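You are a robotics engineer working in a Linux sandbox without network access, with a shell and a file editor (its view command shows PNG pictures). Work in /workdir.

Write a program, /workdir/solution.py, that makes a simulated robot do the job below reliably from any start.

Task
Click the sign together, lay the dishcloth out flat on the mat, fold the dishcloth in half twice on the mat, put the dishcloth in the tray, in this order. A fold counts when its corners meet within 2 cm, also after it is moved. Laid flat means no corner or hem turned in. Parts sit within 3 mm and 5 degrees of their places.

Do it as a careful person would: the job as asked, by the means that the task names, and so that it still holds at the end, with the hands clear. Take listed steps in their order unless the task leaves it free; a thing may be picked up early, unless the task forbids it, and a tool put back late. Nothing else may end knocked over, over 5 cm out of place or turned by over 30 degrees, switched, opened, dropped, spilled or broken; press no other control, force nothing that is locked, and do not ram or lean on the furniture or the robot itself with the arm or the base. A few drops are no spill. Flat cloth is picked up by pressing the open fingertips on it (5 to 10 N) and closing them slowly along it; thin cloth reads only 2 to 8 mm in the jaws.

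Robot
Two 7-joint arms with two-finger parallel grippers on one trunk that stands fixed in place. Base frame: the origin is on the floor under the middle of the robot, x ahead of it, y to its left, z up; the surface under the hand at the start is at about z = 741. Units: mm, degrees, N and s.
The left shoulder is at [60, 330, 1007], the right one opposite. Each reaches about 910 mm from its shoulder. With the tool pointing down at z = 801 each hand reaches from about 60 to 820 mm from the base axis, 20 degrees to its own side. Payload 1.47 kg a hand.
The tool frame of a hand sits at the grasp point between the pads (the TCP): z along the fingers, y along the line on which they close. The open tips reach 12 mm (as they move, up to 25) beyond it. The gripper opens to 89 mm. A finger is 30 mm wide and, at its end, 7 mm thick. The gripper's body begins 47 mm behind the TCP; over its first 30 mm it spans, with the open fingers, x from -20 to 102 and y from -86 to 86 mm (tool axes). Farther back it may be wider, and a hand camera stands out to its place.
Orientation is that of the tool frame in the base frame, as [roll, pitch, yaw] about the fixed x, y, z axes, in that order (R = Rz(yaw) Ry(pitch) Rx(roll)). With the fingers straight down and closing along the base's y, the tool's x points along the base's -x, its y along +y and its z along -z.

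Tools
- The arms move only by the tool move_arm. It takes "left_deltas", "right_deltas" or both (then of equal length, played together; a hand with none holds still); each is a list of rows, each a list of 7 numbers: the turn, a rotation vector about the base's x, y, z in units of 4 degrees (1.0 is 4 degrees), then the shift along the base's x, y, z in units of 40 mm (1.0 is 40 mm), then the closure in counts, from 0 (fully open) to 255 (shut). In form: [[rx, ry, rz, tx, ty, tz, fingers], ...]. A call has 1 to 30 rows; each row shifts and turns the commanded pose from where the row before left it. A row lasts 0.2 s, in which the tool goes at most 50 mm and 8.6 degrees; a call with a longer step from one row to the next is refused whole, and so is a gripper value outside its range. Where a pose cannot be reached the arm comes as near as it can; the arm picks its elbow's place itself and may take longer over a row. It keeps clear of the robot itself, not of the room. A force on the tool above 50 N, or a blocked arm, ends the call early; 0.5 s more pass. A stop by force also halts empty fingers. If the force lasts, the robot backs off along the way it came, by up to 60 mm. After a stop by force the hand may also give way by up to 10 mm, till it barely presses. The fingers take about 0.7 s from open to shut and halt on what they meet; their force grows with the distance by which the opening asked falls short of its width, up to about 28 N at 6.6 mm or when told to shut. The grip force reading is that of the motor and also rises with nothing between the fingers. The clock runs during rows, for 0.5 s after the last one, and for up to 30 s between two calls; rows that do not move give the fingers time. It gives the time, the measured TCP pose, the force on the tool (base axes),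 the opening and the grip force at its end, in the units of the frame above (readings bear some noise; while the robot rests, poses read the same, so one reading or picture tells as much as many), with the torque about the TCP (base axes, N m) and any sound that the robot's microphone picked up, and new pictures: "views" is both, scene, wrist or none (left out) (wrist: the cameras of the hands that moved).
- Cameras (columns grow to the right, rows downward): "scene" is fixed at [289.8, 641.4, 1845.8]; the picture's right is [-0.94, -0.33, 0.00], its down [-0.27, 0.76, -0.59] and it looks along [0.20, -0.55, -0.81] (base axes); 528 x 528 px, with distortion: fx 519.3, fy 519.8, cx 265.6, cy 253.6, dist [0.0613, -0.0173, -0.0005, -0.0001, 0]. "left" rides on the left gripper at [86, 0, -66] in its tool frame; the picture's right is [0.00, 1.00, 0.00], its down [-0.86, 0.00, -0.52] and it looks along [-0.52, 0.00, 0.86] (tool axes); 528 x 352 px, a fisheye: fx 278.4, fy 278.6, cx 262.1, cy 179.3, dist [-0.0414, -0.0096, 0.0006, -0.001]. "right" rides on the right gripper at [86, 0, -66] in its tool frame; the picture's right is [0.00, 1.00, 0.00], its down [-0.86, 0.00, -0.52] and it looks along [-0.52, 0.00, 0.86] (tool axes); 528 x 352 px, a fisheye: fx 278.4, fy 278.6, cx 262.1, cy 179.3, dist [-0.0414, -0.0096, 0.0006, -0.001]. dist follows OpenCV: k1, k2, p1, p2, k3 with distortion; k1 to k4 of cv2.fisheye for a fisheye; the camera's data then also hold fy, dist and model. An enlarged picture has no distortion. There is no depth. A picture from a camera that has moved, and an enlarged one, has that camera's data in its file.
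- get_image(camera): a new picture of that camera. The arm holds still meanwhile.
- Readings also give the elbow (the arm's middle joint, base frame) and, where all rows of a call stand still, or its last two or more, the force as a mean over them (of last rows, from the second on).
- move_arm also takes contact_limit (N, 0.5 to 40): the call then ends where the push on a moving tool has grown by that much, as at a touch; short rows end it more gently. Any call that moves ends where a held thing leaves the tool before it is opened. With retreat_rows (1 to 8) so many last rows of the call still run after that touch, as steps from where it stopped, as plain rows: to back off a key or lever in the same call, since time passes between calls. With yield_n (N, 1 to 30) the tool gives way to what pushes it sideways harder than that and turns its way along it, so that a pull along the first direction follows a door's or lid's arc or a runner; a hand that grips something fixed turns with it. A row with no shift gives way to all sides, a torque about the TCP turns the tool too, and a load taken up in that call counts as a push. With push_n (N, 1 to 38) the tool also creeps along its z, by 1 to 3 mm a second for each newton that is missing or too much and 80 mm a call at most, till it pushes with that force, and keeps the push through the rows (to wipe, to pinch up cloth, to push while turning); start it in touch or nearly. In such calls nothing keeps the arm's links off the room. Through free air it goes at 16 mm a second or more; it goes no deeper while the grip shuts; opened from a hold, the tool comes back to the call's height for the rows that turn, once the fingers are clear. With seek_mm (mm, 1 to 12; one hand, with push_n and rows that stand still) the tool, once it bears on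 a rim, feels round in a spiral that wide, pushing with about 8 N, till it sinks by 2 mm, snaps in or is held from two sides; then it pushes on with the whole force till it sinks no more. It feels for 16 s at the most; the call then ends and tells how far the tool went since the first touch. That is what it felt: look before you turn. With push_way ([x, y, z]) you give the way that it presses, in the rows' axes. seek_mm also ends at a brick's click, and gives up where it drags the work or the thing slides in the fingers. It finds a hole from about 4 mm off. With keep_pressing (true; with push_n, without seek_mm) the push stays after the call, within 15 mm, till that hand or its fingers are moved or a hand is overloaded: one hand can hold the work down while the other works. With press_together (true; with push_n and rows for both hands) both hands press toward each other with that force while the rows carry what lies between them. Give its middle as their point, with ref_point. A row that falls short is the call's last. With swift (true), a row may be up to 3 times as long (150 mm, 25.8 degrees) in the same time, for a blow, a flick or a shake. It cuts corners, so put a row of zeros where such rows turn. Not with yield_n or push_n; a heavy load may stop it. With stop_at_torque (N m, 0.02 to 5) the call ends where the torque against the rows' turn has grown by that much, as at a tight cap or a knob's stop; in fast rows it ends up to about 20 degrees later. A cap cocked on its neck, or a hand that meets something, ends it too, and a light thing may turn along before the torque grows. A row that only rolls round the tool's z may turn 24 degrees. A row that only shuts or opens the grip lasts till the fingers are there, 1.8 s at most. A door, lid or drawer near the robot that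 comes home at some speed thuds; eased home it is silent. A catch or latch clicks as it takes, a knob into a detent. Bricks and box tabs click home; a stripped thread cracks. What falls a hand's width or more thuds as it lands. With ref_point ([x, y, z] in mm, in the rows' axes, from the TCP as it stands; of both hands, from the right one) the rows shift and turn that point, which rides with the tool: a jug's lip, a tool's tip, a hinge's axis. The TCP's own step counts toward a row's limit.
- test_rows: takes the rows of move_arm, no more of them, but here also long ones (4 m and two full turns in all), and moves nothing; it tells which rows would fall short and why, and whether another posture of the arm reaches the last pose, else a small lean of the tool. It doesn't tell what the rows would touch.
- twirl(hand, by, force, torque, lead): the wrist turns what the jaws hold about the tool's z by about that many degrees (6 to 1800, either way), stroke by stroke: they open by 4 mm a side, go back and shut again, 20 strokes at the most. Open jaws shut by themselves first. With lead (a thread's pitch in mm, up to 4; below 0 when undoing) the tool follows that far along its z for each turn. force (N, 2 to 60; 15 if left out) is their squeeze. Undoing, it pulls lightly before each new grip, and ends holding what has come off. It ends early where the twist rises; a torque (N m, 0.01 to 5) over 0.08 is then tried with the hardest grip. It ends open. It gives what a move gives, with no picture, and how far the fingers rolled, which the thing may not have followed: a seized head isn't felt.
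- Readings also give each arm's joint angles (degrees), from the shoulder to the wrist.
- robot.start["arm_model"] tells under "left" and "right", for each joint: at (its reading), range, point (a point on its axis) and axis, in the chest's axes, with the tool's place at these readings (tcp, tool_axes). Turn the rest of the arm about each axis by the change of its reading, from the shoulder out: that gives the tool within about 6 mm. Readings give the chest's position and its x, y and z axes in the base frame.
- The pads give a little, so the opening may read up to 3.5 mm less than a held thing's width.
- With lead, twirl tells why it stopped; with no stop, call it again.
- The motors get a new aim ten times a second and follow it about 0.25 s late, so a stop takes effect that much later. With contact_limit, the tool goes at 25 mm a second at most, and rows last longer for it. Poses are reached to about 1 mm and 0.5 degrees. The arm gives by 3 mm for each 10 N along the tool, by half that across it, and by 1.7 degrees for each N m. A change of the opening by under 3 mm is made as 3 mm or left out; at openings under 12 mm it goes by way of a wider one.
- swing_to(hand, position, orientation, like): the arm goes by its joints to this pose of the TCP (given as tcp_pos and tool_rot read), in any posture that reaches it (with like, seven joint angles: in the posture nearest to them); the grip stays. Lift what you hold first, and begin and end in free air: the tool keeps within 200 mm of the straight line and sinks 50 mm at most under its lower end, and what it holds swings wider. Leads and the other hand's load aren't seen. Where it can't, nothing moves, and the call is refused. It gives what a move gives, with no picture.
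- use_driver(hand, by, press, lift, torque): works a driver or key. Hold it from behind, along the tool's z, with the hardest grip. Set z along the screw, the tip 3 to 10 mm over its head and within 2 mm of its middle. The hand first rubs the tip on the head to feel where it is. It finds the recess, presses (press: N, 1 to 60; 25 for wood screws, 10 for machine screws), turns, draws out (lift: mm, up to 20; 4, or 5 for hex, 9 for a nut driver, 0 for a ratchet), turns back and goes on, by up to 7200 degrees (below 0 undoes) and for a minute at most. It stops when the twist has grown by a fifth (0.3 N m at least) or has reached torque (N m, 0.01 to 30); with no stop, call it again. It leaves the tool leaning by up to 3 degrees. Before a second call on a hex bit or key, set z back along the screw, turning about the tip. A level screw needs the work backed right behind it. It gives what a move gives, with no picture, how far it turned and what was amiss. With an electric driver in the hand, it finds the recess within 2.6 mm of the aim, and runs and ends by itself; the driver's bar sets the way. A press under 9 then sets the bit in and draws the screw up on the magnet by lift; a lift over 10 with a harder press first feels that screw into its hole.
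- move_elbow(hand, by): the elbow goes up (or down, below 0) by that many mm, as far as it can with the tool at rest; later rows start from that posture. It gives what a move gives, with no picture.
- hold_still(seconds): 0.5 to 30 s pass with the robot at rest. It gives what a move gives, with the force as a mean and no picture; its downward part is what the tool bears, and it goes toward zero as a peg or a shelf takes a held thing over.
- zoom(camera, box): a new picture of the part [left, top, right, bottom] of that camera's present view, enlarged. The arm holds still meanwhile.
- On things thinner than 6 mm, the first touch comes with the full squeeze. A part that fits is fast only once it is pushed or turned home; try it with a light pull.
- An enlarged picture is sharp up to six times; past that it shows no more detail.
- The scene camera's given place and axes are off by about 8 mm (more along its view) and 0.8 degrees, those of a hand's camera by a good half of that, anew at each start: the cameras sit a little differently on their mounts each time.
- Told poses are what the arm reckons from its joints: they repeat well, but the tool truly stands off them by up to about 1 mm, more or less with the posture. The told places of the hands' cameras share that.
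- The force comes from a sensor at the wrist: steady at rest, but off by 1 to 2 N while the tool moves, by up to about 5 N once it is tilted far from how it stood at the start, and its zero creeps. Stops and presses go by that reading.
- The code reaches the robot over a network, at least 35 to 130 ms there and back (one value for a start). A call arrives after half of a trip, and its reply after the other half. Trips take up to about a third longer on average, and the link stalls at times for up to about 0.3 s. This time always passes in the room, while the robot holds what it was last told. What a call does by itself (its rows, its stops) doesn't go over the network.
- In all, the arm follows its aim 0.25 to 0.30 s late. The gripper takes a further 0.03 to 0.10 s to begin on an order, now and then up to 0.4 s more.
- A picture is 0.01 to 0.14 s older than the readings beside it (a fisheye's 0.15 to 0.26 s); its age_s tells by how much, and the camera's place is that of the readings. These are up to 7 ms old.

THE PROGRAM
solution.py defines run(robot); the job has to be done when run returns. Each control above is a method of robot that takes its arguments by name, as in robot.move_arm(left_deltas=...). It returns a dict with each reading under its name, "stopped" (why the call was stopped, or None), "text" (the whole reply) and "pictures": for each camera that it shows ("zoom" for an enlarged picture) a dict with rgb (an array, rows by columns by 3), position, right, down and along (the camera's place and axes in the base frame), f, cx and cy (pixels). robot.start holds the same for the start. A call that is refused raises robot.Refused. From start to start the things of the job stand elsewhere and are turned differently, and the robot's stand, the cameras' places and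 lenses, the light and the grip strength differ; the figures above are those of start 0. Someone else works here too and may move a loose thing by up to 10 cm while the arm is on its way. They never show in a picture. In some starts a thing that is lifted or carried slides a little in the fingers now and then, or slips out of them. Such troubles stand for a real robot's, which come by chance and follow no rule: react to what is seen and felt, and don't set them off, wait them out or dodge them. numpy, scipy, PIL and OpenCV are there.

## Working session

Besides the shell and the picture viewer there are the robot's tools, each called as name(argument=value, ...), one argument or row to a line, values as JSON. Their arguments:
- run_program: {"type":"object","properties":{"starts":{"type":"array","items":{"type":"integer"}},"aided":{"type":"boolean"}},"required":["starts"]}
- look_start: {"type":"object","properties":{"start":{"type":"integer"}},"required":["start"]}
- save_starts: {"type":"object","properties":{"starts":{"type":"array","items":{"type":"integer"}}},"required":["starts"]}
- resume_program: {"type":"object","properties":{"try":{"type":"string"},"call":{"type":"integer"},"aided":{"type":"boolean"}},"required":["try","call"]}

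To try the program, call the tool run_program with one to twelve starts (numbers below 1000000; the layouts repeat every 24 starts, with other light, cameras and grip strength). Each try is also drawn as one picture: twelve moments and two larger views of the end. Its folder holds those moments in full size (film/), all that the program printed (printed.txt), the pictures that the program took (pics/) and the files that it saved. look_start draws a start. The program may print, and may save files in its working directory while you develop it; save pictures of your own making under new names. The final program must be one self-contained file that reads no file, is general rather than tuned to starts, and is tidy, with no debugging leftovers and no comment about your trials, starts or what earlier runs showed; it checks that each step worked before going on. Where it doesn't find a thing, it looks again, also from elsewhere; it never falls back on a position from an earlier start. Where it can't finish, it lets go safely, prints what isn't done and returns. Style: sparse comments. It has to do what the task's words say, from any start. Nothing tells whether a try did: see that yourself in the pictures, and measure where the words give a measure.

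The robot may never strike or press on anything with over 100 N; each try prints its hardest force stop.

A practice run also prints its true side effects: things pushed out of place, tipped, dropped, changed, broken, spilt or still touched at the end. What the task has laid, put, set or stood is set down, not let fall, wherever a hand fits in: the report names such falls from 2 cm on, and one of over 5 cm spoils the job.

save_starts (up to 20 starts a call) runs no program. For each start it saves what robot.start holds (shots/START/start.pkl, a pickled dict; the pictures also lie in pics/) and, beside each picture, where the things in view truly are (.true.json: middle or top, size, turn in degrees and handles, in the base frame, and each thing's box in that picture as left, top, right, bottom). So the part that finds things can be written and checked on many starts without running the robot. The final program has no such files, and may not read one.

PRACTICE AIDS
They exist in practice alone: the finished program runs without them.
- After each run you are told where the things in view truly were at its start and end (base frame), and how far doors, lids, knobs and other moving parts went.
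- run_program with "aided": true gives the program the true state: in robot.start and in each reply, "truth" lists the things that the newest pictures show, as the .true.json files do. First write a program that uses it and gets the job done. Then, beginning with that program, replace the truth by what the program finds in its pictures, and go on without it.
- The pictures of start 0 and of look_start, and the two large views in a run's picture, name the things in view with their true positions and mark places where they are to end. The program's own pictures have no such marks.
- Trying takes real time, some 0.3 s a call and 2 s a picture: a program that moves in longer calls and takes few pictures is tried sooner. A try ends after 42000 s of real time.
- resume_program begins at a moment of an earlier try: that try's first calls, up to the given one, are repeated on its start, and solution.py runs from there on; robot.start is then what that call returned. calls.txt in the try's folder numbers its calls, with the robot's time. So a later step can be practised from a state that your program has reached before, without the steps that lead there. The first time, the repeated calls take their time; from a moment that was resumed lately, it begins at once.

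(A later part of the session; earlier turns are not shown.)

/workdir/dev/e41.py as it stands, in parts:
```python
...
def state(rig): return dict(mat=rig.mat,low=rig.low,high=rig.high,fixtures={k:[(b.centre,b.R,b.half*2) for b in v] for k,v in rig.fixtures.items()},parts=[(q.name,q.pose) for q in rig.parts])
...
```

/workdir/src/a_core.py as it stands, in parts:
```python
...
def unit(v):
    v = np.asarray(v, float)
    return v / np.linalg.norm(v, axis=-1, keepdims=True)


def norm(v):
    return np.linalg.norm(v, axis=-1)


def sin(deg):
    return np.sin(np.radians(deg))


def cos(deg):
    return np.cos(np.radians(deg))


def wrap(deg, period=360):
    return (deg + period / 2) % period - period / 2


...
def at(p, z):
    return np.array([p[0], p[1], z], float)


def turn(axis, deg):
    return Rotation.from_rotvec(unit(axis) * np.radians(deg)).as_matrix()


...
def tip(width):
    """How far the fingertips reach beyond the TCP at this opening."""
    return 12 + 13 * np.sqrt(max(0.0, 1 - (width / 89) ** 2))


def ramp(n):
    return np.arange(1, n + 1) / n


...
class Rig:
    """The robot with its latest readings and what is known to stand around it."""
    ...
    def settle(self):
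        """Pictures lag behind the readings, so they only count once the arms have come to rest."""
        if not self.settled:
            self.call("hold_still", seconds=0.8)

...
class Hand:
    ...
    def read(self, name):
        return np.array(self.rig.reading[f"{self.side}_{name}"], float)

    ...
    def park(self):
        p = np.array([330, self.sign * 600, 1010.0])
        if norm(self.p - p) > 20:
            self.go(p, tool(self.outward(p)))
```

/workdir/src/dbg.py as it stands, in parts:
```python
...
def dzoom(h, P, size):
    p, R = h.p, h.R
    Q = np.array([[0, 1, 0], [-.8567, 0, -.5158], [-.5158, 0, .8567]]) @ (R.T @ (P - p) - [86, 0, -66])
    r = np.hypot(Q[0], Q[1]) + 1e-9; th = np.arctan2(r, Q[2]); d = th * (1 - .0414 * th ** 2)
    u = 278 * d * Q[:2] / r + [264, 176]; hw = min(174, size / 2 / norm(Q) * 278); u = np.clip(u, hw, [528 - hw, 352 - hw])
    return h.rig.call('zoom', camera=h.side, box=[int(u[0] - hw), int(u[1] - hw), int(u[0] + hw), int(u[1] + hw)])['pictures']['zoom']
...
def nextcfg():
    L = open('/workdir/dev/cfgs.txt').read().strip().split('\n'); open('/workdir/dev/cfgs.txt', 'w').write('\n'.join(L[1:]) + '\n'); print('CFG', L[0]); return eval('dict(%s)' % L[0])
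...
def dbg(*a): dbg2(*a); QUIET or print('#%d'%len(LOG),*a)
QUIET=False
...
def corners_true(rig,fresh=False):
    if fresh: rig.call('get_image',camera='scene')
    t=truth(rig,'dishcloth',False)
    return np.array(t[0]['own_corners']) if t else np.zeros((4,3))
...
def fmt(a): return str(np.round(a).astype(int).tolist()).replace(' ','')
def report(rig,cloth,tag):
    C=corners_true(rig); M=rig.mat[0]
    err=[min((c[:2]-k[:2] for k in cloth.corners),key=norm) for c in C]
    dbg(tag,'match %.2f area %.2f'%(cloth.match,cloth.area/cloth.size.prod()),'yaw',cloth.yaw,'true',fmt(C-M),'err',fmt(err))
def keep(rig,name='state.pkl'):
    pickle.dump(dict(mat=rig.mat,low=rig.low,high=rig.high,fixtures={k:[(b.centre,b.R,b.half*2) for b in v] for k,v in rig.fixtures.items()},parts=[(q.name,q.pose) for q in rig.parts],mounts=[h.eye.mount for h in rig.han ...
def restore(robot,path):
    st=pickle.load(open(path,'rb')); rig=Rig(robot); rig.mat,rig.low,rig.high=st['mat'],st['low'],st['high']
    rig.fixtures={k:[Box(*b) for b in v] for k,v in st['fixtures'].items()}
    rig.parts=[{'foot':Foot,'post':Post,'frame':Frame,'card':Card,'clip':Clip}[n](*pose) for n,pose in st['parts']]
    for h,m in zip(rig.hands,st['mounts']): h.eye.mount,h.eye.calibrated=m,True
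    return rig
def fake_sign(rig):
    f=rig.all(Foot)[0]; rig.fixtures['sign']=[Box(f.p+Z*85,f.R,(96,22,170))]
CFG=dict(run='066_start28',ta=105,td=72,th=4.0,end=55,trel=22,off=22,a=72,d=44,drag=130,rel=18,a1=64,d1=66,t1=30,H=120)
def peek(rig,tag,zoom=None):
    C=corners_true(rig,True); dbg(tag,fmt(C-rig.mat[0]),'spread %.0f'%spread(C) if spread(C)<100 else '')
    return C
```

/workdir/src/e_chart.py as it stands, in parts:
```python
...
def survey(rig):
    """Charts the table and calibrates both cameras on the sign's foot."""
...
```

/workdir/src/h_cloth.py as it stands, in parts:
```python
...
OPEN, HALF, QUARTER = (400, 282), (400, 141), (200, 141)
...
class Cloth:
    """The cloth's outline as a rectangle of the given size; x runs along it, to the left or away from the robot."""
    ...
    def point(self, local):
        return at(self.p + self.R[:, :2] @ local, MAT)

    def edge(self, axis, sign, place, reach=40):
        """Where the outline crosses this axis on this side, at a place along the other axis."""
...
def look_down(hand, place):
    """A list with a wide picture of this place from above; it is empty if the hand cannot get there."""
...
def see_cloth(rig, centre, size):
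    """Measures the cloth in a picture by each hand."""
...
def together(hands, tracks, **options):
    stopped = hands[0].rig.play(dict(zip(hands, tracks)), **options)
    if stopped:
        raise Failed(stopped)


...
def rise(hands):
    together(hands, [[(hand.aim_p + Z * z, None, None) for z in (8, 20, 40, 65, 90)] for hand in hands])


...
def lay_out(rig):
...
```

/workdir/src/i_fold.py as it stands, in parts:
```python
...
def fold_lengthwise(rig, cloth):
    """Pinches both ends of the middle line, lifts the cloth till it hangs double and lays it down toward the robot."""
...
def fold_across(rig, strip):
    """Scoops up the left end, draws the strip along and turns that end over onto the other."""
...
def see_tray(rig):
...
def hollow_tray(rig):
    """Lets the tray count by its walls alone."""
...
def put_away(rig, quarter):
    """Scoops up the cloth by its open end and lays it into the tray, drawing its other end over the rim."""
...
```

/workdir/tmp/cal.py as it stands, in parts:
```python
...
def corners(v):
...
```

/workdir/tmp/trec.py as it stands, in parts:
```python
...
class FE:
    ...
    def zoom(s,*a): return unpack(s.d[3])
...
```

```bash
cd /workdir; cat src/i_fold.py; cat src/dbg.py; cat dev/e48.py; cat dev/e44.py; cat mk.sh pk.sh
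```

```text
# ---------------------------------------------------------------- folding

def fold_lengthwise(rig, cloth):
    """Pinches both ends of the middle line, lifts the cloth till it hangs double and lays it down toward the robot."""
    ends = (cloth.corners[1] + cloth.corners[2]) / 2, (cloth.corners[0] + cloth.corners[3]) / 2
    along = unit(ends[0] - ends[1])
    near = np.cross(Z, along)
    travel = 136 + (ends[0] + ends[1] - 2 * rig.mat[0]) / 2 @ -near
    back = travel - 276
    lift = [(0, 151 * t) for t in ramp(12)] + [(back * (1 - cos(180 * t)) / 2, 151) for t in ramp(12)] + [(back, 151)] * 3
    lay = polyline([(back, 151), (back + 20, 141), (back + 160, 101), (back + 251, 4)], 16)
    choices = []
    for hand, end in zip(rig.hands, ends):
        p = end - along * hand.sign * 22 + Z * tip(50)
        choices.append(stances(hand, [[(p + near * d + Z * z, tool(bearing(along) + spin)) for d, z in [(0, 0), *lift, *lay]]
                                      for spin in (0, 180)], 50))
    hands = approach(best_pair(*choices), 50)
    closing = [(None, None, 50)] * 5 + [(None, None, 50 * (1 - t)) for t in ramp(8)] + [(None, None, 0)] * 2
    together(hands, [closing, closing], push_n=6)
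    dbg('pinch', [float(hand.width) for hand in hands])
    starts = [hand.aim_p for hand in hands]
    for path in (lift, lay):
        together(hands, [[(p + near * d + Z * z, None, None) for d, z in path] for p in starts])
    together(hands, [[(hand.aim_p + near * w / 2, None, w) for w in (10, 20, 30, 40, 50, 50)] for hand in hands])
    rise(hands)


def scoop_place(cloth, end, inset, bite):
    """Where the tool starts to scoop this end of the cloth, so far in from its open side."""
    side = cloth.edge(1, -1, end * (cloth.size[0] / 2 - 35)) + inset
    return cloth.point((cloth.edge(0, end, side, 25) - end * (bite / 2 - 4), side)) + Z * (tip(bite + 8) + 2)


def scoop(stance, outward, bite, thickness):
    """Takes all layers at an edge: one finger holds them down while the other, bearing on the mat, sweeps them up."""
    hand, opening, (p, R), axis = stance.hand, bite + 8, stance.track[0], np.cross(outward, Z)
    roll = np.degrees(thickness / (opening + 7))
    approach([stance], opening)
    hand.play(hand.line(R=turn(axis, -roll) @ R) + [(None, None, None)] * 3)
    idle, unloaded = hand.torque, hand.force
    for _ in range(5):
        together([hand], [[(None, turn(axis, -roll) @ R, None)] * 6], push_n=11)
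        load = hand.force - unloaded
        lever = (1000 * (hand.torque - idle) @ axis - tip(opening) * load @ outward) / max(load[2], 3)
        dbg2('lever %.1f roll %.2f' % (lever, roll), hand.p)
        if abs(lever - 5) < 4:
            break
        roll += (5 - lever) / 29
    start = hand.aim_p
    sweep = [(start - outward * opening / 2 * t, turn(axis, -roll - 2.2 * t) @ R, opening * (1 - t)) for t in ramp(10)]
    together([hand], [sweep + [(None, None, 0)] * 6], push_n=11)
    w = float(hand.width)
    hand.move(hand.aim_p + Z * 30 - outward * 3, R, step=8)
    dbg('scoop', w, float(hand.width))


def fold_across(rig, strip):
    """Scoops up the left end, draws the strip along and turns that end over onto the other."""
    c = CFG
    hand, along = rig.left, strip.R[:, 0]
    p = scoop_place(strip, 1, c['a'], c['d'])
    choices = stances(hand, [[(p + along * d, tool(bearing(along) + spin)) for d in (0, 130, -230)] for spin in (90, -90)], 56)
    scoop(easiest(choices), along, c['d'], 1.6)
    R = hand.aim_R
    hand.move(hand.aim_p + along * c['drag'] + Z * 10, step=14)
    tail = strip.point((c['drag'] - 200 - c['d'] / 4, 0))
    rest = Cloth(rig, look_down(rig.right, tail), QUARTER, tail[1] + 200)
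    rig.right.park()
    C = peek(rig, 'dragged')
    side = rest.edge(1, -1, -65) + c['a1']
    end = rest.point((rest.edge(0, -1, side - 20, 40) + c['d1'], side)) + Z * c['rel']
    dbg('rest', rest.yaw, round(rest.match, 2), fmt(rest.corners[0] - rig.mat[0]), 'aim', fmt(end - rig.mat[0]))
    begin, axis, arc = hand.aim_p + R[:, 2] * 25, np.cross(along, Z), []
    for t in ramp(28):
        leaning = turn(Z, t * wrap(rest.yaw - strip.yaw, 180)) @ turn(axis, c['t1'] * t) @ R
        arc.append((begin + (end - begin) * (1 - cos(180 * t)) / 2 + Z * c['H'] * sin(180 * t) - leaning[:, 2] * 25, leaning, None))
    together([hand], [arc])
    start = hand.aim_p
    release = [(start + (Z * sin(c['t1']) - along) * w / 2, None, w) for w in (12, 20, 30, 40, 50, 60, 70, 70)]
    together([hand], [release + [(release[-1][0] - along * d + Z * z, None, None) for d, z in ((8, 1), (16, 3), (24, 8), (30, 16), (35, 30))]])
    rise([hand])


def see_tray(rig):
    rig.left.park()
    tray = rig.fixtures["tray"][0]
    views = [view for d in (-70, 70) for view in look_down(rig.right, at(tray.centre, TABLE) + tray.R[:, 0] * d)]
    if views:
        find_tray(rig, Chart(views))
    return views


@contextlib.contextmanager
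def hollow_tray(rig):
    """Lets the tray count by its walls alone."""
    tray = rig.fixtures["tray"][0]
    rig.fixtures["tray"] = [Box(tray.centre + tray.R[:, axis] * sign * (tray.half[axis] - 10), tray.R,
                                np.where(np.arange(3) == axis, 20, 2 * tray.half)) for axis in (0, 1) for sign in (1, -1)]
    try:
        yield tray
    finally:
        rig.fixtures["tray"] = [tray]


def put_away(rig, quarter):
    """Scoops up the cloth by its open end and lays it into the tray, drawing its other end over the rim."""
    c = CFG
    hand, outward = rig.right, -quarter.R[:, 0]
    p, hang = scoop_place(quarter, -1, c['ta'], c['td']), 215 - c['td']
    path = polyline([(-235, hang + 75), (-235, hang + 35), (-150, hang + 30), (-90, hang - 25), (c['end'], c['trel'])], 14)
    with hollow_tray(rig) as tray:
        ahead, floor = tray.R[:, 0], at(tray.centre, 744) - tray.R[:, 1] * c['off']
        stance = easiest(stances(hand, [[(p, tool(bearing(outward) + spin))] * 15
                                        + [(floor + ahead * d + Z * (z + 25), tool(bearing(ahead) + spin)) for d, z in path]
                                        for spin in (90, -90)], 80))
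    scoop(stance, outward, c['td'], c['th'])
    start = hand.aim_p
    together([hand], [[(start + Z * z - outward * d, None, None) for d, z in polyline([(0, 0), (40, hang + 10)], 16)]])
    hand.move(*stance.track[15], step=22, rest=4)
    together([hand], [[(p, R, None) for p, R in stance.track[16:]]])
    dbg('laid', float(hand.width))
    start = hand.aim_p
    together([hand], [[(start + ahead * w / 4, None, w) for w in (25, 40, 55, 70, 85, 85, 85)]])
    rise([hand])

# ======== development only
import pickle, time
np.set_printoptions(precision=2, suppress=True, linewidth=200)
LOG = []; CAP=600; VERBOSE=False
_call = Rig.call
def _logged(self, control, **a):
    if len(LOG)>CAP: raise Hopeless("call cap")
    r = _call(self, control, **a); LOG.append(r); return r
Rig.call = _logged
def show(h, tag=''):
    r = h.rig.reading; s = h.side
    extra = ' / '.join(l for l in r['text'].split('\n') if l and not l.startswith(('left_', 'right_', 'chest', 'time', 'left joints', 'right joints')))
    print(tag, '#%d' % len(LOG), 't', r['time'], s[0], r[s + '_tcp_pos'], r[s + '_tool_rot'], 'F', r[s + '_ft_force'], 'T', r[s + '_wrist_torque'], 'w', r[s + '_gripper_width'], 'q', np.round(r[s + '_joint angles']).astype(int).tolist(), extra)
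def truth(rig, name, say=True):
    for r in LOG[::-1] + [rig.robot.start]:
        t = [t for t in r.get('truth') or [] if t['name'] == name]
        if t:
            if say: print('  T', name, [(k.get('centre', k.get('top')), k.get('yaw'), k.get('tilt'), k.get('foot_top_z')) for k in t])
            return t
def dzoom(h, P, size):
    p, R = h.p, h.R
    Q = np.array([[0, 1, 0], [-.8567, 0, -.5158], [-.5158, 0, .8567]]) @ (R.T @ (P - p) - [86, 0, -66])
    r = np.hypot(Q[0], Q[1]) + 1e-9; th = np.arctan2(r, Q[2]); d = th * (1 - .0414 * th ** 2)
    u = 278 * d * Q[:2] / r + [264, 176]; hw = min(174, size / 2 / norm(Q) * 278); u = np.clip(u, hw, [528 - hw, 352 - hw])
    return h.rig.call('zoom', camera=h.side, box=[int(u[0] - hw), int(u[1] - hw), int(u[0] + hw), int(u[1] + hw)])['pictures']['zoom']
def dlook(P, yaw, elev, dist):
    R = tool(yaw, 90 - elev + 31)
    return np.array(P) - R @ [-.5158, 0, .8567] * dist - R @ [86, 0, -66], R
def nextcfg():
    L = open('/workdir/dev/cfgs.txt').read().strip().split('\n'); open('/workdir/dev/cfgs.txt', 'w').write('\n'.join(L[1:]) + '\n'); print('CFG', L[0]); return eval('dict(%s)' % L[0])
def true_part(t):
    cls={'sign foot':Foot,'sign post':Post,'card frame':Frame,'offer card':Card,'header clip':Clip}[t['name']]
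    R=turn(Z,t['yaw'])
    if cls is Post and t['tilt']>45: R=R@turn(Y,90)
    if cls is Card: R=R@turn(X,-t['tilt'])
    q=cls(np.zeros(3),R); q.place(np.array(t['centre'],float)-R[:,2]*q.height/2,R)
    if cls in (Foot,Frame) and q.p[2]<745: q.place(at(q.p,TABLE),R)
    return q
def true_scene(rig,T):
    M=np.array(T['mat'][0]['top']); F=at(M+[225,100,0],740)
    rig.parts=[Foot(F,turn(Z,-90))]+[true_part(t) for n in ('sign post','card frame','offer card','header clip') for t in T[n]]
    c=T['offer card'][0]; rig.fixtures['block']=[Box(at(np.array(c['centre'])-heading(c['yaw']+90)*1.5,TABLE+10),turn(Z,c['yaw']),(76,28,20))]
    t=T['show tray'][0]; rig.fixtures['tray']=[Box(at(t['top'],771),turn(Z,t['yaw']),(275,407,63))]
    t=T['leaflet'][0] if 'leaflet' in T else dict(centre=F+[185,30,0],yaw=-90)
    c=np.array(t['centre'],float); R=turn(Z,t['yaw'])
    rig.fixtures['leaflet']=[Box(at(c,873)+R@[0,s*46,0],R@turn(X,s*19),(420,10,282)) for s in (1,-1)]
    return M
_measure=measure; SHOTS=[]; KEEP=False; MUTE=None
def measure(rig,part,views,*a,**k):
    p0,R0=part.centre,part.R; before=part.pose; s=_measure(rig,part,views,*a,**k)
    if KEEP: pickle.dump(dict(name=part.name,before=before,after=part.pose,held=bool(part.holder),a=a,k=k,screens=[(b.centre,b.R,b.half*2) for b in screens(rig,part)],views=[({**v.picture,'rgb':cv2.imencode('.png',v.picture['rgb'])[1]},v.p,v.R,v.width,v.mount) for v in views]),open('m%03d.pkl'%len(SHOTS),'wb'))
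    if MUTE is not None: MUTE.append(s)
    else: (dbg if s<.62 or norm(part.centre-p0)>3.5 else dbg2)('  meas m%d'%len(SHOTS),part.name,'sup %.2f'%s,part.centre.round(1),'d',(part.centre-p0).round(1),turn_between(R0,part.R).round(1))
    for v in views:
        im=(255*(v.rgb/255)**.7).astype(np.uint8); pts=np.vstack([outline(v,placed(m.look()[0],*m.pose),screens(rig,m),2)[0] for m in rig.parts if m.stands_on(part)])
        for u in v.project(pts): cv2.circle(im,tuple((u*8).round().astype(int).tolist()),11,(0,255,0),-1,shift=3)
        cv2.putText(im,'%d %s %.2f'%(len(LOG),part.name,s),(5,30),0,1,(255,0,255),2); cv2.imwrite('m%03d.jpg'%len(SHOTS),im[...,::-1]); SHOTS.append(0)
    return s
def all_truth(rig):
    T={}
    for r in [rig.robot.start]+LOG:
        for t in r.get('truth') or []: T.setdefault(t['name'],{})[tuple(np.round(np.array(t.get('centre',t.get('top')))/30)) if 'post' in t['name'] else 0]=t
    return {k:list(v.values()) for k,v in T.items()}

def dbg2(*a): print('#%d'%len(LOG),*a,file=open('log.txt','a'))
def dbg(*a): dbg2(*a); QUIET or print('#%d'%len(LOG),*a)
QUIET=False
_rec=recognise
def recognise(rig,part,eye):
    global MUTE
    MUTE=[]; ok=_rec(rig,part,eye); (dbg2 if ok else dbg)(' rec m%d'%len(SHOTS),part.name,ok,np.round(MUTE,2),part.centre.round()); MUTE=None
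    return ok
def corners_true(rig,fresh=False):
    if fresh: rig.call('get_image',camera='scene')
    t=truth(rig,'dishcloth',False)
    return np.array(t[0]['own_corners']) if t else np.zeros((4,3))
def spread(C): return max(norm(a-c) for a in C for c in C)
def fmt(a): return str(np.round(a).astype(int).tolist()).replace(' ','')
def report(rig,cloth,tag):
    C=corners_true(rig); M=rig.mat[0]
    err=[min((c[:2]-k[:2] for k in cloth.corners),key=norm) for c in C]
    dbg(tag,'match %.2f area %.2f'%(cloth.match,cloth.area/cloth.size.prod()),'yaw',cloth.yaw,'true',fmt(C-M),'err',fmt(err))
def keep(rig,name='state.pkl'):
    pickle.dump(dict(mat=rig.mat,low=rig.low,high=rig.high,fixtures={k:[(b.centre,b.R,b.half*2) for b in v] for k,v in rig.fixtures.items()},parts=[(q.name,q.pose) for q in rig.parts],mounts=[h.eye.mount for h in rig.hands]),open(name,'wb'))
def restore(robot,path):
    st=pickle.load(open(path,'rb')); rig=Rig(robot); rig.mat,rig.low,rig.high=st['mat'],st['low'],st['high']
    rig.fixtures={k:[Box(*b) for b in v] for k,v in st['fixtures'].items()}
    rig.parts=[{'foot':Foot,'post':Post,'frame':Frame,'card':Card,'clip':Clip}[n](*pose) for n,pose in st['parts']]
    for h,m in zip(rig.hands,st['mounts']): h.eye.mount,h.eye.calibrated=m,True
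    return rig
def fake_sign(rig):
    f=rig.all(Foot)[0]; rig.fixtures['sign']=[Box(f.p+Z*85,f.R,(96,22,170))]
CFG=dict(run='066_start28',ta=105,td=72,th=4.0,end=55,trel=22,off=22,a=72,d=44,drag=130,rel=18,a1=64,d1=66,t1=30,H=120)
def peek(rig,tag,zoom=None):
    C=corners_true(rig,True); dbg(tag,fmt(C-rig.mat[0]),'spread %.0f'%spread(C) if spread(C)<100 else '')
    return C
def finish(rig):
    strip=see_cloth(rig,rig.mat[0]-X*65,HALF); report(rig,strip,'strip')
    fold_across(rig,strip)
    if CFG.get('short'):
        peek(rig,'folded'); rig.left.park(); look_down(rig.right,rig.mat[0]+(-65,30,0)); rig.right.eye.zoom(rig.mat[0]+(-65,30,0),260); return
    see_tray(rig)
    q=see_cloth(rig,rig.mat[0]-X*65,QUARTER); report(rig,q,'quarter'); peek(rig,'folded'); rig.right.eye.zoom(q.p,260)
    put_away(rig,q)
    views=see_tray(rig); t=rig.fixtures['tray'][0]; rig.right.eye.zoom(at(t.centre,745),300)
    with hollow_tray(rig): q=Cloth(rig,views,QUARTER)
    report(rig,q,'tray'); peek(rig,'done')
def run(robot):
    CFG.update(nextcfg()); rig=restore(robot,'/workdir/runs/%s/state.pkl'%CFG['run'])
    finish(rig)
def uncover(rig): dbg('UNCOVER')
def run(robot):
    global QUIET; QUIET=True
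    rig=Rig(robot); survey(rig); fake_sign(rig); keep(rig); QUIET=False
    try:
        cloth=lay_out(rig); dbg('FLAT'); fold_lengthwise(rig,cloth)
        strip=see_cloth(rig,rig.mat[0]-X*65,HALF); report(rig,strip,'strip')
        fold_across(rig,strip)
        q=see_cloth(rig,rig.mat[0]-X*65,QUARTER); report(rig,q,'quarter'); peek(rig,'done')
    except (Failed,Hopeless) as why: print('FAILED',why)
    for h in rig.hands: h.park()
    dbg('end')
#!/bin/bash
cd /workdir; cat src/[a-z]_*.py src/dbg.py dev/$1.py > solution.py
#!/bin/bash
# pk.sh cols glob... : last matching picture(s) of each run
cd /workdir; rm -f tmp/a.png; python3 - "$@" <<'P'
import sys,glob,cv2,numpy as np
exec(open('tmp/lib.py').read().split('def save')[1].split('def closeups')[0].join(['def save','']))
cols,W,sl,pat=int(sys.argv[1]),int(sys.argv[2]),sys.argv[3],sys.argv[4]; ims=[]
for d in sys.argv[5:]:
    for f in eval('sorted(glob.glob(d+"/pics/"+pat))[%s]'%sl):
        im=np.uint8(255*(cv2.imread(f)[...,::-1]/255)**.8).copy(); cv2.putText(im,d.split('start')[-1]+' '+f.split('/')[-1][:-4],(5,22),0,.7,(255,0,255),2); ims.append(im)
save('a.png',ims,cols,W)
P
```

```bash
cd /workdir; ls runs | tail -12; for r in runs/08[345]*; do echo $r; cat $r/printed.txt; tail -22 $r/calls.txt | cut -c1-110; done 2>&1 | head -60; cat src/b_view.py
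```

```text
074_start28
075_start28
076_start28
077_start28
078_start28
079_start28
080_start33
081_start33
082_start33
083_start33
084_start35
085_start28
runs/083_start33
CFG run='066_start33',short=1
#13 strip match 0.93 area 1.00 yaw 88.0 true [[3,-208,2],[5,-198,3],[17,200,2],[18,195,1]] err [[-2,2],[0,12],[-4,-3],[-3,-8]]
#23 scoop 6.0 5.7
#29 dragged [[15,-80,2],[17,-71,3],[21,300,54],[18,305,48]] 
#29 rest 86.5 0.89 [17,-82,0] aim [-42,-6,18]
#33 folded [[16,-71,2],[18,-62,3],[26,20,8],[21,33,8]] 
176 298.3 s move_arm
177 302.2 s move_arm
178 303.6 s move_arm
179 304.4 s move_arm
180 306.9 s move_arm
181 310.1 s swing_to
182 311.5 s hold_still
183 311.5 s get_image
184 314.3 s swing_to
185 314.4 s get_image
186 320.6 s move_arm
187 322.9 s move_arm
188 324.5 s move_arm
189 324.6 s get_image
190 325.7 s swing_to
191 327.7 s swing_to
192 329.6 s swing_to
193 330.6 s swing_to
194 333.4 s swing_to
195 334.7 s hold_still
196 334.8 s get_image
197 334.8 s zoom
runs/084_start35
CFG run='066_start35',short=1
#13 strip match 0.93 area 0.98 yaw 90.0 true [[8,-211,2],[12,-205,3],[12,194,2],[13,192,1]] err [[-7,2],[-3,8],[-4,-2],[-3,-4]]
#26 scoop 6.5 6.0
#34 dragged [[16,-83,2],[20,-77,3],[13,297,52],[9,304,48]] 
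#34 rest 90.0 0.9 [21,-85,0] aim [-42,-11,18]
#38 folded [[17,-74,2],[20,-67,3],[24,-5,10],[13,32,8]] 
184 308.5 s move_arm
185 309.9 s move_arm
186 310.6 s move_arm
187 313.2 s move_arm
188 315.1 s swing_to
189 317.1 s swing_to
190 318.4 s hold_still
191 318.5 s get_image
192 320.9 s swing_to
193 322.7 s swing_to
194 322.8 s get_image
195 329.0 s move_arm
196 332.2 s move_arm
197 333.8 s move_arm
198 333.8 s get_image
199 336.2 s swing_to
200 337.8 s swing_to
201 339.8 s swing_to
202 342.6 s swing_to
203 343.9 s hold_still
204 344.0 s get_image
205 344.1 s zoom
runs/085_start28
CFG run='066_start28',short=1
# ---------------------------------------------------------------- cameras

class View:
    """A hand camera's picture; the mount is a turn and a shift that correct the told camera, in tool axes."""

    def __init__(self, picture, p, R, width, mount=np.zeros(6)):
        self.picture, self.p, self.R, self.width = picture, p, R, float(width)
        self.rgb = picture["rgb"].astype(np.float32)
        self.size = np.array(self.rgb.shape[1::-1])
        self.focal = np.array([picture["f"], picture.get("fy", picture["f"])])
        self.middle = np.array([picture["cx"], picture["cy"]])
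        self.fisheye = picture["dist"] if picture.get("model") == "fisheye" else None
        self.mounted(mount)

    def mounted(self, mount):
        self.mount = mount
        twist = Rotation.from_rotvec(self.R @ mount[3:], degrees=True).as_matrix()
        self.origin = self.picture["position"] + self.R @ mount[:3]
        self.axes = np.array([self.picture[k] for k in ("right", "down", "along")]) @ twist.T
        return self

    def project(self, points):
        q = (points - self.origin) @ self.axes.T
        if self.fisheye is None:
            return q[..., :2] / np.maximum(q[..., 2:], 1) * self.focal + self.middle
        r = norm(q[..., :2])[..., None] + 1e-9
        angle = np.minimum(np.arctan2(r, q[..., 2:]), 1.4)
        return q[..., :2] / r * angle * np.polyval([*self.fisheye[::-1], 1], angle ** 2) * self.focal + self.middle

    def rays(self, pixels):
        q = (np.asarray(pixels, float) - self.middle) / self.focal
        if self.fisheye is None:
            return unit(np.concatenate([q, np.ones_like(q[..., :1])], -1)) @ self.axes
        angle = r = norm(q)[..., None] + 1e-9
        for _ in range(6):
            angle = r / np.polyval([*self.fisheye[::-1], 1], angle ** 2)
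        return np.concatenate([q / r * np.sin(angle), np.cos(angle)], -1) @ self.axes

    def onto(self, pixels, z):
        rays = self.rays(pixels)
        return self.origin + rays * (z - self.origin[2]) / np.minimum(rays[..., 2:], -1e-3)


class Eye:
    def __init__(self, hand):
        self.hand, self.mount, self.calibrated = hand, np.zeros(6), False
        start = hand.rig.robot.start
        first = start["pictures"].get(hand.side) or hand.rig.call("get_image", camera=hand.side)["pictures"][hand.side]
        self.lens = View(first, hand.p, hand.R, hand.width)
        self.place = hand.R.T @ (first["position"] - hand.p)
        self.axis = hand.R.T @ first["along"]

    def view(self, picture):
        return View(picture, self.hand.p, self.hand.R, self.hand.width, self.mount)

    def wide(self):
        self.hand.rig.settle()
        return self.view(self.hand.rig.call("get_image", camera=self.hand.side)["pictures"][self.hand.side])

    def zoom(self, point, size):
        """An enlarged picture about this many millimetres across."""
        hand, lens = self.hand, self.lens.mounted(self.mount)
        hand.rig.settle()
        point = lens.p + lens.R @ hand.R.T @ (point - hand.p)
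        half = np.clip(np.arctan(size / 2 / norm(point - lens.origin)) * lens.focal[0], 30, lens.size[1] / 2 - 1)
        middle = np.clip(lens.project(point), half, lens.size - half)
        box = [int(v) for v in (*(middle - half), *(middle + half))]
        return self.view(hand.rig.call("zoom", camera=hand.side, box=box)["pictures"]["zoom"])

    def pose(self, point, R, distance, pitch=0.0):
        """Where the TCP has to be to see the point at this distance, so many degrees above the picture's middle."""
        return point - R @ (turn(Y, pitch) @ self.axis * distance + self.place)

    def vantages(self, point, azimuths, tilts, distances, pitch=12.0, alone=False):
        """Reachable, clear poses (p, R, q, strain) from which the point is seen."""
        hand = self.hand
        poses = [(self.pose(point, tool(azimuth, tilt), distance, pitch), tool(azimuth, tilt))
                 for azimuth in azimuths for tilt in tilts for distance in distances]
        q, strain = hand.chain.postures(*map(np.array, zip(*poses)))
        clear = hand.room(q, 89, alone=alone) > 12
        return [(*pose, q[i], strain[i]) for i, pose in enumerate(poses) if clear[i] and strain[i] < 9]
```

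```bash
cd /workdir; cat runs/085_start28/printed.txt; tail -14 runs/085_start28/calls.txt | head -4
cat > dev/e50.py <<'E'
AIMS={'066_start33':(-42,-6,-1.5),'066_start35':(-42,-11,0),'066_start28':(-42,-8,0)}
def snap(hand,c):
    if c.get('pics'): hand.rig.settle(); dzoom(hand,hand.p+hand.R[:,2]*25,190)
def run(robot):
    c=CFG; c.update(nextcfg()); rig=restore(robot,'/workdir/runs/%s/state.pkl'%CFG['run'])
    hand=rig.left; R=hand.aim_R; along=unit(at(R[:,1],0)); along*=np.sign(along[1]); axis=np.cross(along,Z)
    ax,ay,dyaw=AIMS[c['run']]
    end=rig.mat[0]+(ax+64-c['a1'],ay-66+c['d1'],c['rel'])
    begin=hand.aim_p+R[:,2]*25; arc=[]
    for t in ramp(28):
        leaning = turn(Z, t*dyaw) @ turn(axis, c['t1'] * t) @ R
        s=(1 - cos(180 * t)) / 2
        z=c['H']*sin(180*t)
        if c.get('slope'): z=min(z,norm((end-begin)*(1-s))*c['slope'])
        arc.append((begin + (end - begin) * s + Z * z - leaning[:, 2] * 25, leaning, None))
    together([hand],[arc]); snap(hand,c)
    start=hand.aim_p; R=hand.aim_R
    for leg in c['legs']:
        together([hand],[[(start-along*d+Z*z,None,w) for d,z,w in leg]]); snap(hand,c)
    rise([hand])
    C=peek(rig,'folded'); dzoom(hand,rig.mat[0]+(-50,-20,0),300)
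E
./mk.sh e50
cat > dev/cfgs.txt <<'E'
run='066_start33',pics=1,legs=[[(6,3,12)],[(10,5,20),(15,7.5,30)],[(20,10,40),(25,12.5,50)],[(30,15,60),(35,17.5,70),(35,17.5,70)],[(43,18,70),(51,20,70),(59,25,70),(65,33,70)]]
E
```

```text
CFG run='066_start28',short=1
#11 strip match 0.91 area 0.97 yaw 90.0 true [[11,-202,2],[13,-196,3],[9,200,3],[10,201,1]] err [[-4,3],[-2,9],[-4,0],[-3,1]]
#21 scoop 7.7 6.4
#27 dragged [[15,-77,2],[17,-71,3],[8,302,51],[6,309,48]] 
#27 rest 87.5 0.89 [19,-80,0] aim [-44,-6,18]
#31 folded [[15,-69,2],[17,-63,3],[24,-59,7],[27,-47,7]] spread 26
197 365.5 s swing_to
198 365.6 s get_image
199 371.9 s move_arm
200 374.1 s move_arm
```

resume_program(
  try="083_start33",
  call=185,
  aided=true,
)

```text
start 33: the program ran to its end; ended at 336 s after 23 calls; force stops 0; side effects: none; picture: runs/086_start33/film.png
truly, at the start (base frame, mm): card frame middle [617.0, -348.0, 769.0], turned 26.0 degrees; offer card middle [626.0, 85.0, 778.0], turned -78.0 degrees; header clip middle [719.0, 137.0, 755.0], turned -104.0 degrees; sign post middle [661.0, -264.0, 749.0], turned -124.0 degrees; sign post middle [740.0, -372.0, 749.0], turned -28.0 degrees; dishcloth middle [470.0, 277.0, 741.0], its own corners [[259.0, 416.0, 741.0], [270.0, 134.0, 741.0], [672.0, 145.0, 741.0], [661.0, 426.0, 741.0]], 100% lying open; mat top [440.0, -150.0, 741.0], turned -90.0 degrees; show tray top [560.0, -562.0, 744.0], turned -90.0 degrees; tray middle [560.0, -562.0, 771.0], turned -90.0 degrees
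truly, at the end (base frame, mm): card frame middle [617.0, -348.0, 769.0], turned 26.0 degrees; offer card middle [626.0, 85.0, 778.0], turned -78.0 degrees; header clip middle [719.0, 137.0, 755.0], turned -104.0 degrees; sign post middle [661.0, -264.0, 749.0], turned -124.0 degrees; sign post middle [740.0, -372.0, 749.0], turned -28.0 degrees; dishcloth middle [394.0, -114.0, 747.0], its own corners [[456.0, -219.0, 743.0], [458.0, -210.0, 744.0], [460.0, -144.0, 752.0], [452.0, -114.0, 749.0]], 25% lying open; mat top [440.0, -150.0, 741.0], turned -90.0 degrees; show tray top [560.0, -562.0, 744.0], turned -90.0 degrees; sign foot middle [665.0, -50.0, 752.0], turned -90.0 degrees; tray middle [560.0, -562.0, 771.0], turned -90.0 degrees; card block middle [625.0, 85.0, 750.0], turned -78.0 degrees
CFG run='066_start33',pics=1,legs=[[(6,3,12)],[(10,5,20),(15,7.5,30)],[(20,10,40),(25,12.5,50)],[(30,15,60),(35,17.5,70),(35,17.5,70)],[(43,18,70),(51,20,70),(59,25,70),(65,33,70)]]
#22 folded [[16,-71,2],[18,-62,3],[20,4,11],[12,34,8]]
```

```bash
cd /workdir; ./pk.sh 4 400 ":" "*_zoom.png" runs/086_start33
```

```text
(no output)
```

View /workdir/tmp/a.png

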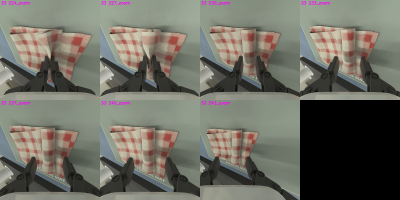

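```bash
cd /workdir; ./pk.sh 4 1500 ":" "*_zoom.png" runs/086_start33
```

```text
(no output)
```

View /workdir/tmp/a.png

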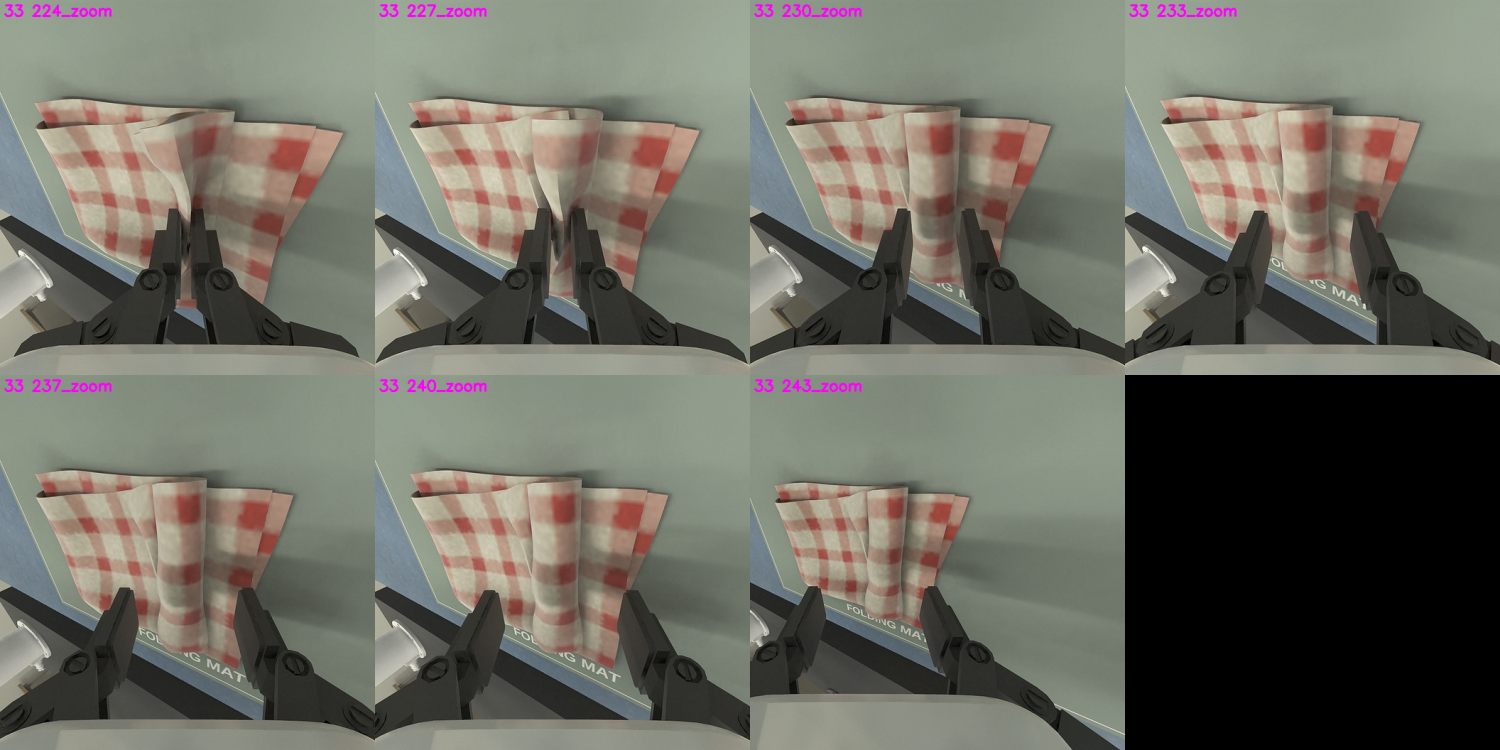

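```bash
cd /workdir; cat > dev/cfgs.txt <<'E'
run='066_start33',pics=1,t1=52,rel=34,slope=0.8,d1=62,legs=[[(0,2,12)],[(0,4,20),(0,6,30)],[(0,8,40),(0,8,40)],[(8,8,40),(16,8,40)],[(26,8,40),(36,10,40),(46,14,40),(56,20,40)]]
run='066_start33',pics=1,t1=0,rel=16,d1=62,legs=[[(6,0,12)],[(10,0,20),(15,0,30),(20,0,40),(25,0,50),(30,0,60),(35,0,70)],[(43,-6,70),(51,-6,70)],[(59,-6,70),(67,-6,70)],[(75,-6,70),(83,-6,70),(91,-6,70),(99,-6,70)]]
E
```

```text
(no output)
```

resume_program(
  try="083_start33",
  call=185,
  aided=true,
)

```text
start 33: the program ran to its end; ended at 334 s after 23 calls; force stops 0; side effects: none; picture: runs/087_start33/film.png
truly, at the start (base frame, mm): card frame middle [617.0, -348.0, 769.0], turned 26.0 degrees; offer card middle [626.0, 85.0, 778.0], turned -78.0 degrees; header clip middle [719.0, 137.0, 755.0], turned -104.0 degrees; sign post middle [661.0, -264.0, 749.0], turned -124.0 degrees; sign post middle [740.0, -372.0, 749.0], turned -28.0 degrees; dishcloth middle [470.0, 277.0, 741.0], its own corners [[259.0, 416.0, 741.0], [270.0, 134.0, 741.0], [672.0, 145.0, 741.0], [661.0, 426.0, 741.0]], 100% lying open; mat top [440.0, -150.0, 741.0], turned -90.0 degrees; show tray top [560.0, -562.0, 744.0], turned -90.0 degrees; tray middle [560.0, -562.0, 771.0], turned -90.0 degrees
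truly, at the end (base frame, mm): card frame middle [617.0, -348.0, 769.0], turned 26.0 degrees; offer card middle [626.0, 85.0, 778.0], turned -78.0 degrees; header clip middle [719.0, 137.0, 755.0], turned -104.0 degrees; sign post middle [661.0, -264.0, 749.0], turned -124.0 degrees; sign post middle [740.0, -372.0, 749.0], turned -28.0 degrees; dishcloth middle [395.0, -100.0, 748.0], its own corners [[456.0, -219.0, 743.0], [458.0, -209.0, 744.0], [462.0, -123.0, 754.0], [459.0, -115.0, 750.0]], 28% lying open; mat top [440.0, -150.0, 741.0], turned -90.0 degrees; show tray top [560.0, -562.0, 744.0], turned -90.0 degrees; sign foot middle [665.0, -50.0, 752.0], turned -90.0 degrees; card block middle [625.0, 85.0, 750.0], turned -78.0 degrees; tray middle [560.0, -562.0, 771.0], turned -90.0 degrees
CFG run='066_start33',pics=1,t1=52,rel=34,slope=0.8,d1=62,legs=[[(0,2,12)],[(0,4,20),(0,6,30)],[(0,8,40),(0,8,40)],[(8,8,40),(16,8,40)],[(26,8,40),(36,10,40),(46,14,40),(56,20,40)]]
#22 folded [[16,-71,2],[18,-61,3],[22,25,13],[19,33,9]]
```

resume_program(
  try="083_start33",
  call=185,
  aided=true,
)

```text
start 33: the program ran to its end; ended at 337 s after 23 calls; force stops 0; side effects: none; picture: runs/088_start33/film.png
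truly, at the start (base frame, mm): card frame middle [617.0, -348.0, 769.0], turned 26.0 degrees; offer card middle [626.0, 85.0, 778.0], turned -78.0 degrees; header clip middle [719.0, 137.0, 755.0], turned -104.0 degrees; sign post middle [661.0, -264.0, 749.0], turned -124.0 degrees; sign post middle [740.0, -372.0, 749.0], turned -28.0 degrees; dishcloth middle [470.0, 277.0, 741.0], its own corners [[259.0, 416.0, 741.0], [270.0, 134.0, 741.0], [672.0, 145.0, 741.0], [661.0, 426.0, 741.0]], 100% lying open; mat top [440.0, -150.0, 741.0], turned -90.0 degrees; show tray top [560.0, -562.0, 744.0], turned -90.0 degrees; tray middle [560.0, -562.0, 771.0], turned -90.0 degrees
truly, at the end (base frame, mm): card frame middle [617.0, -348.0, 769.0], turned 26.0 degrees; offer card middle [626.0, 85.0, 778.0], turned -78.0 degrees; header clip middle [719.0, 137.0, 755.0], turned -104.0 degrees; sign post middle [661.0, -264.0, 749.0], turned -124.0 degrees; sign post middle [740.0, -372.0, 749.0], turned -28.0 degrees; dishcloth middle [395.0, -122.0, 746.0], its own corners [[456.0, -220.0, 743.0], [458.0, -210.0, 744.0], [462.0, -228.0, 744.0], [467.0, -214.0, 748.0]], 28% lying open; mat top [440.0, -150.0, 741.0], turned -90.0 degrees; show tray top [560.0, -562.0, 744.0], turned -90.0 degrees; tray middle [560.0, -562.0, 771.0], turned -90.0 degrees; sign foot middle [665.0, -50.0, 752.0], turned -90.0 degrees; card block middle [625.0, 85.0, 750.0], turned -78.0 degrees
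CFG run='066_start33',pics=1,t1=0,rel=16,d1=62,legs=[[(6,0,12)],[(10,0,20),(15,0,30),(20,0,40),(25,0,50),(30,0,60),(35,0,70)],[(43,-6,70),(51,-6,70)],[(59,-6,70),(67,-6,70)],[(75,-6,70),(83,-6,70),(91,-6,70),(99,-6,70)]]
#22 folded [[16,-72,2],[18,-62,3],[22,-80,3],[27,-66,7]] spread 18
```

```bash
cd /workdir; ./pk.sh 5 1600 "[0,2,3,4,6][0]:" "*_zoom.png" runs/087_start33 runs/088_start33; ./pk.sh 7 1900 ":" "*_zoom.png" runs/087_start33 runs/088_start33
```

```text
(no output)
```

View /workdir/tmp/a.png

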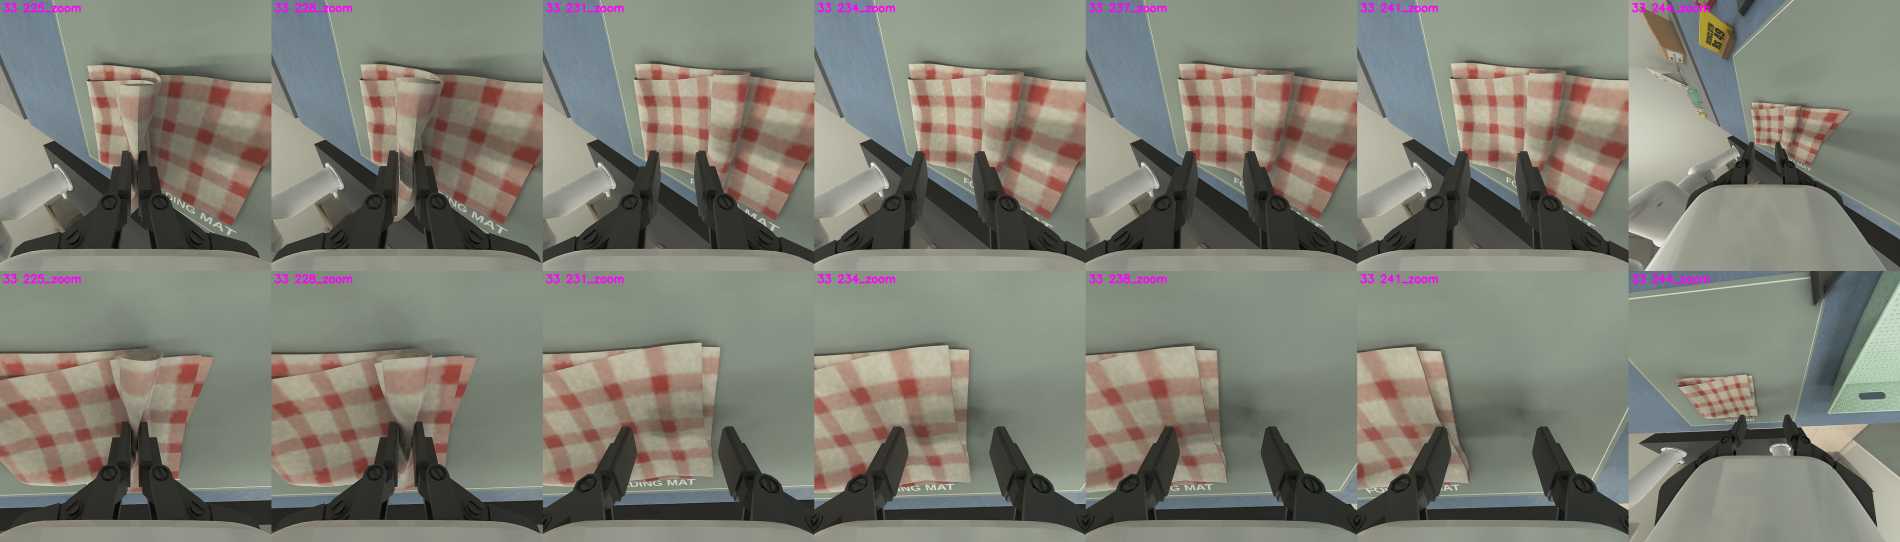

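```bash
cd /workdir; python3 - <<'P'
s=open('src/i_fold.py').read()
s=s.replace('lays it down toward the robot.','lays it down away from the robot.')
s=s.replace('''    near = np.cross(Z, along)
    travel = 136 + (ends[0] + ends[1] - 2 * rig.mat[0]) / 2 @ -near
    back = travel - 276
''','''    away = np.cross(along, Z)
    back = (rig.mat[0] - (ends[0] + ends[1]) / 2) @ away - 170
''').replace('near *','away *')
s=s.replace('''    side = cloth.edge(1, -1, end * (cloth.size[0] / 2 - 35)) + inset
''','''    side = cloth.edge(1, 1, end * (cloth.size[0] / 2 - 35)) - inset
''')
a=s.index("    side = rest.edge(1, -1, -65)"); b=s.index("def see_tray")
s=s[:a]+'''    side = rest.edge(1, 1, -65) - c['a1']
    end = rest.point((rest.edge(0, -1, side + 20, 40) + c['d1'], side)) + Z * (c['rel'] + tip(0))
    dbg('rest', rest.yaw, round(rest.match, 2), fmt(rest.corners[3] - rig.mat[0]), 'aim', fmt(end - rig.mat[0]))
    begin, twist = hand.aim_p, wrap(rest.yaw - strip.yaw, 180)
    together([hand], [[(begin + (end - begin) * (1 - cos(180 * t)) / 2 + Z * c['H'] * sin(180 * t), turn(Z, twist * t) @ R, None)
                       for t in ramp(28)]])
    # The outer finger stays put as a backstop while the end unrolls, then brushes over it.
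    release = [(end - along * w / 2, None, w) for w in (12, 20, 30, 40, 50, 60, 70, 70)]
    brush = [(end - along * (35 + d) + Z * z, None, None) for d, z in c['brush']]
    together([hand], [release + brush])
    rise([hand])


'''+s[b:]
s=s.replace("at(tray.centre, 744) - tray.R[:, 1] * c['off']","at(tray.centre, 744) + tray.R[:, 1] * c['off']")
open('src/i_fold.py','w').write(s)
s=open('src/dbg.py').read()
s=s.replace("rel=18,a1=64,d1=66,t1=30,H=120)","rel=16,a1=71,d1=67,H=120,brush=((8,-7),(16,-8),(24,-8),(32,-8),(40,-8),(48,-6),(54,0)))")
open('src/dbg.py','w').write(s)
P
cat > dev/e48.py <<'E'
def shear(C):
    C=C[np.argsort(C[:,0])]; a,b=C[:2][np.argsort(C[:2,1])],C[2:][np.argsort(C[2:,1])]
    u=unit(a[1]-a[0]+b[1]-b[0]); return ((b-a)@u).round(1)
def finish(rig,cloth=None):
    if cloth is not None:
        dbg('FLAT shear',shear(corners_true(rig)),'seen',shear(cloth.corners)); fold_lengthwise(rig,cloth)
    if CFG.get('stage')!='quarter':
        strip=see_cloth(rig,rig.mat[0]+X*35,HALF); report(rig,strip,'strip')
        fold_across(rig,strip)
    if CFG.get('short'):
        peek(rig,'folded'); rig.left.park(); look_down(rig.right,rig.mat[0]+(35,30,0)); rig.right.eye.zoom(rig.mat[0]+(35,30,0),260); return
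    see_tray(rig)
    q=see_cloth(rig,rig.mat[0]+X*35,QUARTER); report(rig,q,'quarter'); peek(rig,'folded'); rig.right.eye.zoom(q.p,260)
    put_away(rig,q)
    views=see_tray(rig); t=rig.fixtures['tray'][0]; rig.right.eye.zoom(at(t.centre,745),300)
    with hollow_tray(rig): q=Cloth(rig,views,QUARTER)
    report(rig,q,'tray'); peek(rig,'done')
def run(robot):
    CFG.update(nextcfg()); rig=restore(robot,'/workdir/runs/%s/state.pkl'%CFG['run'])
    finish(rig,see_cloth(rig,rig.mat[0],OPEN) if CFG.get('stage')=='flat' else None)
E
cat > dev/e44.py <<'E'
exec(open('/workdir/dev/e48.py').read())
def uncover(rig): dbg('UNCOVER')
def run(robot):
    global QUIET; QUIET=True
    rig=Rig(robot); survey(rig); fake_sign(rig); keep(rig); QUIET=False
    try: finish(rig,lay_out(rig))
    except (Failed,Hopeless) as why: print('FAILED',why)
    for h in rig.hands: h.park()
    dbg('end')
E
./mk.sh e48; cat > dev/cfgs.txt <<'E'
run='066_start33',stage='flat'
run='066_start35',stage='flat'
run='066_start28',stage='flat'
E
```

```text
(no output)
```

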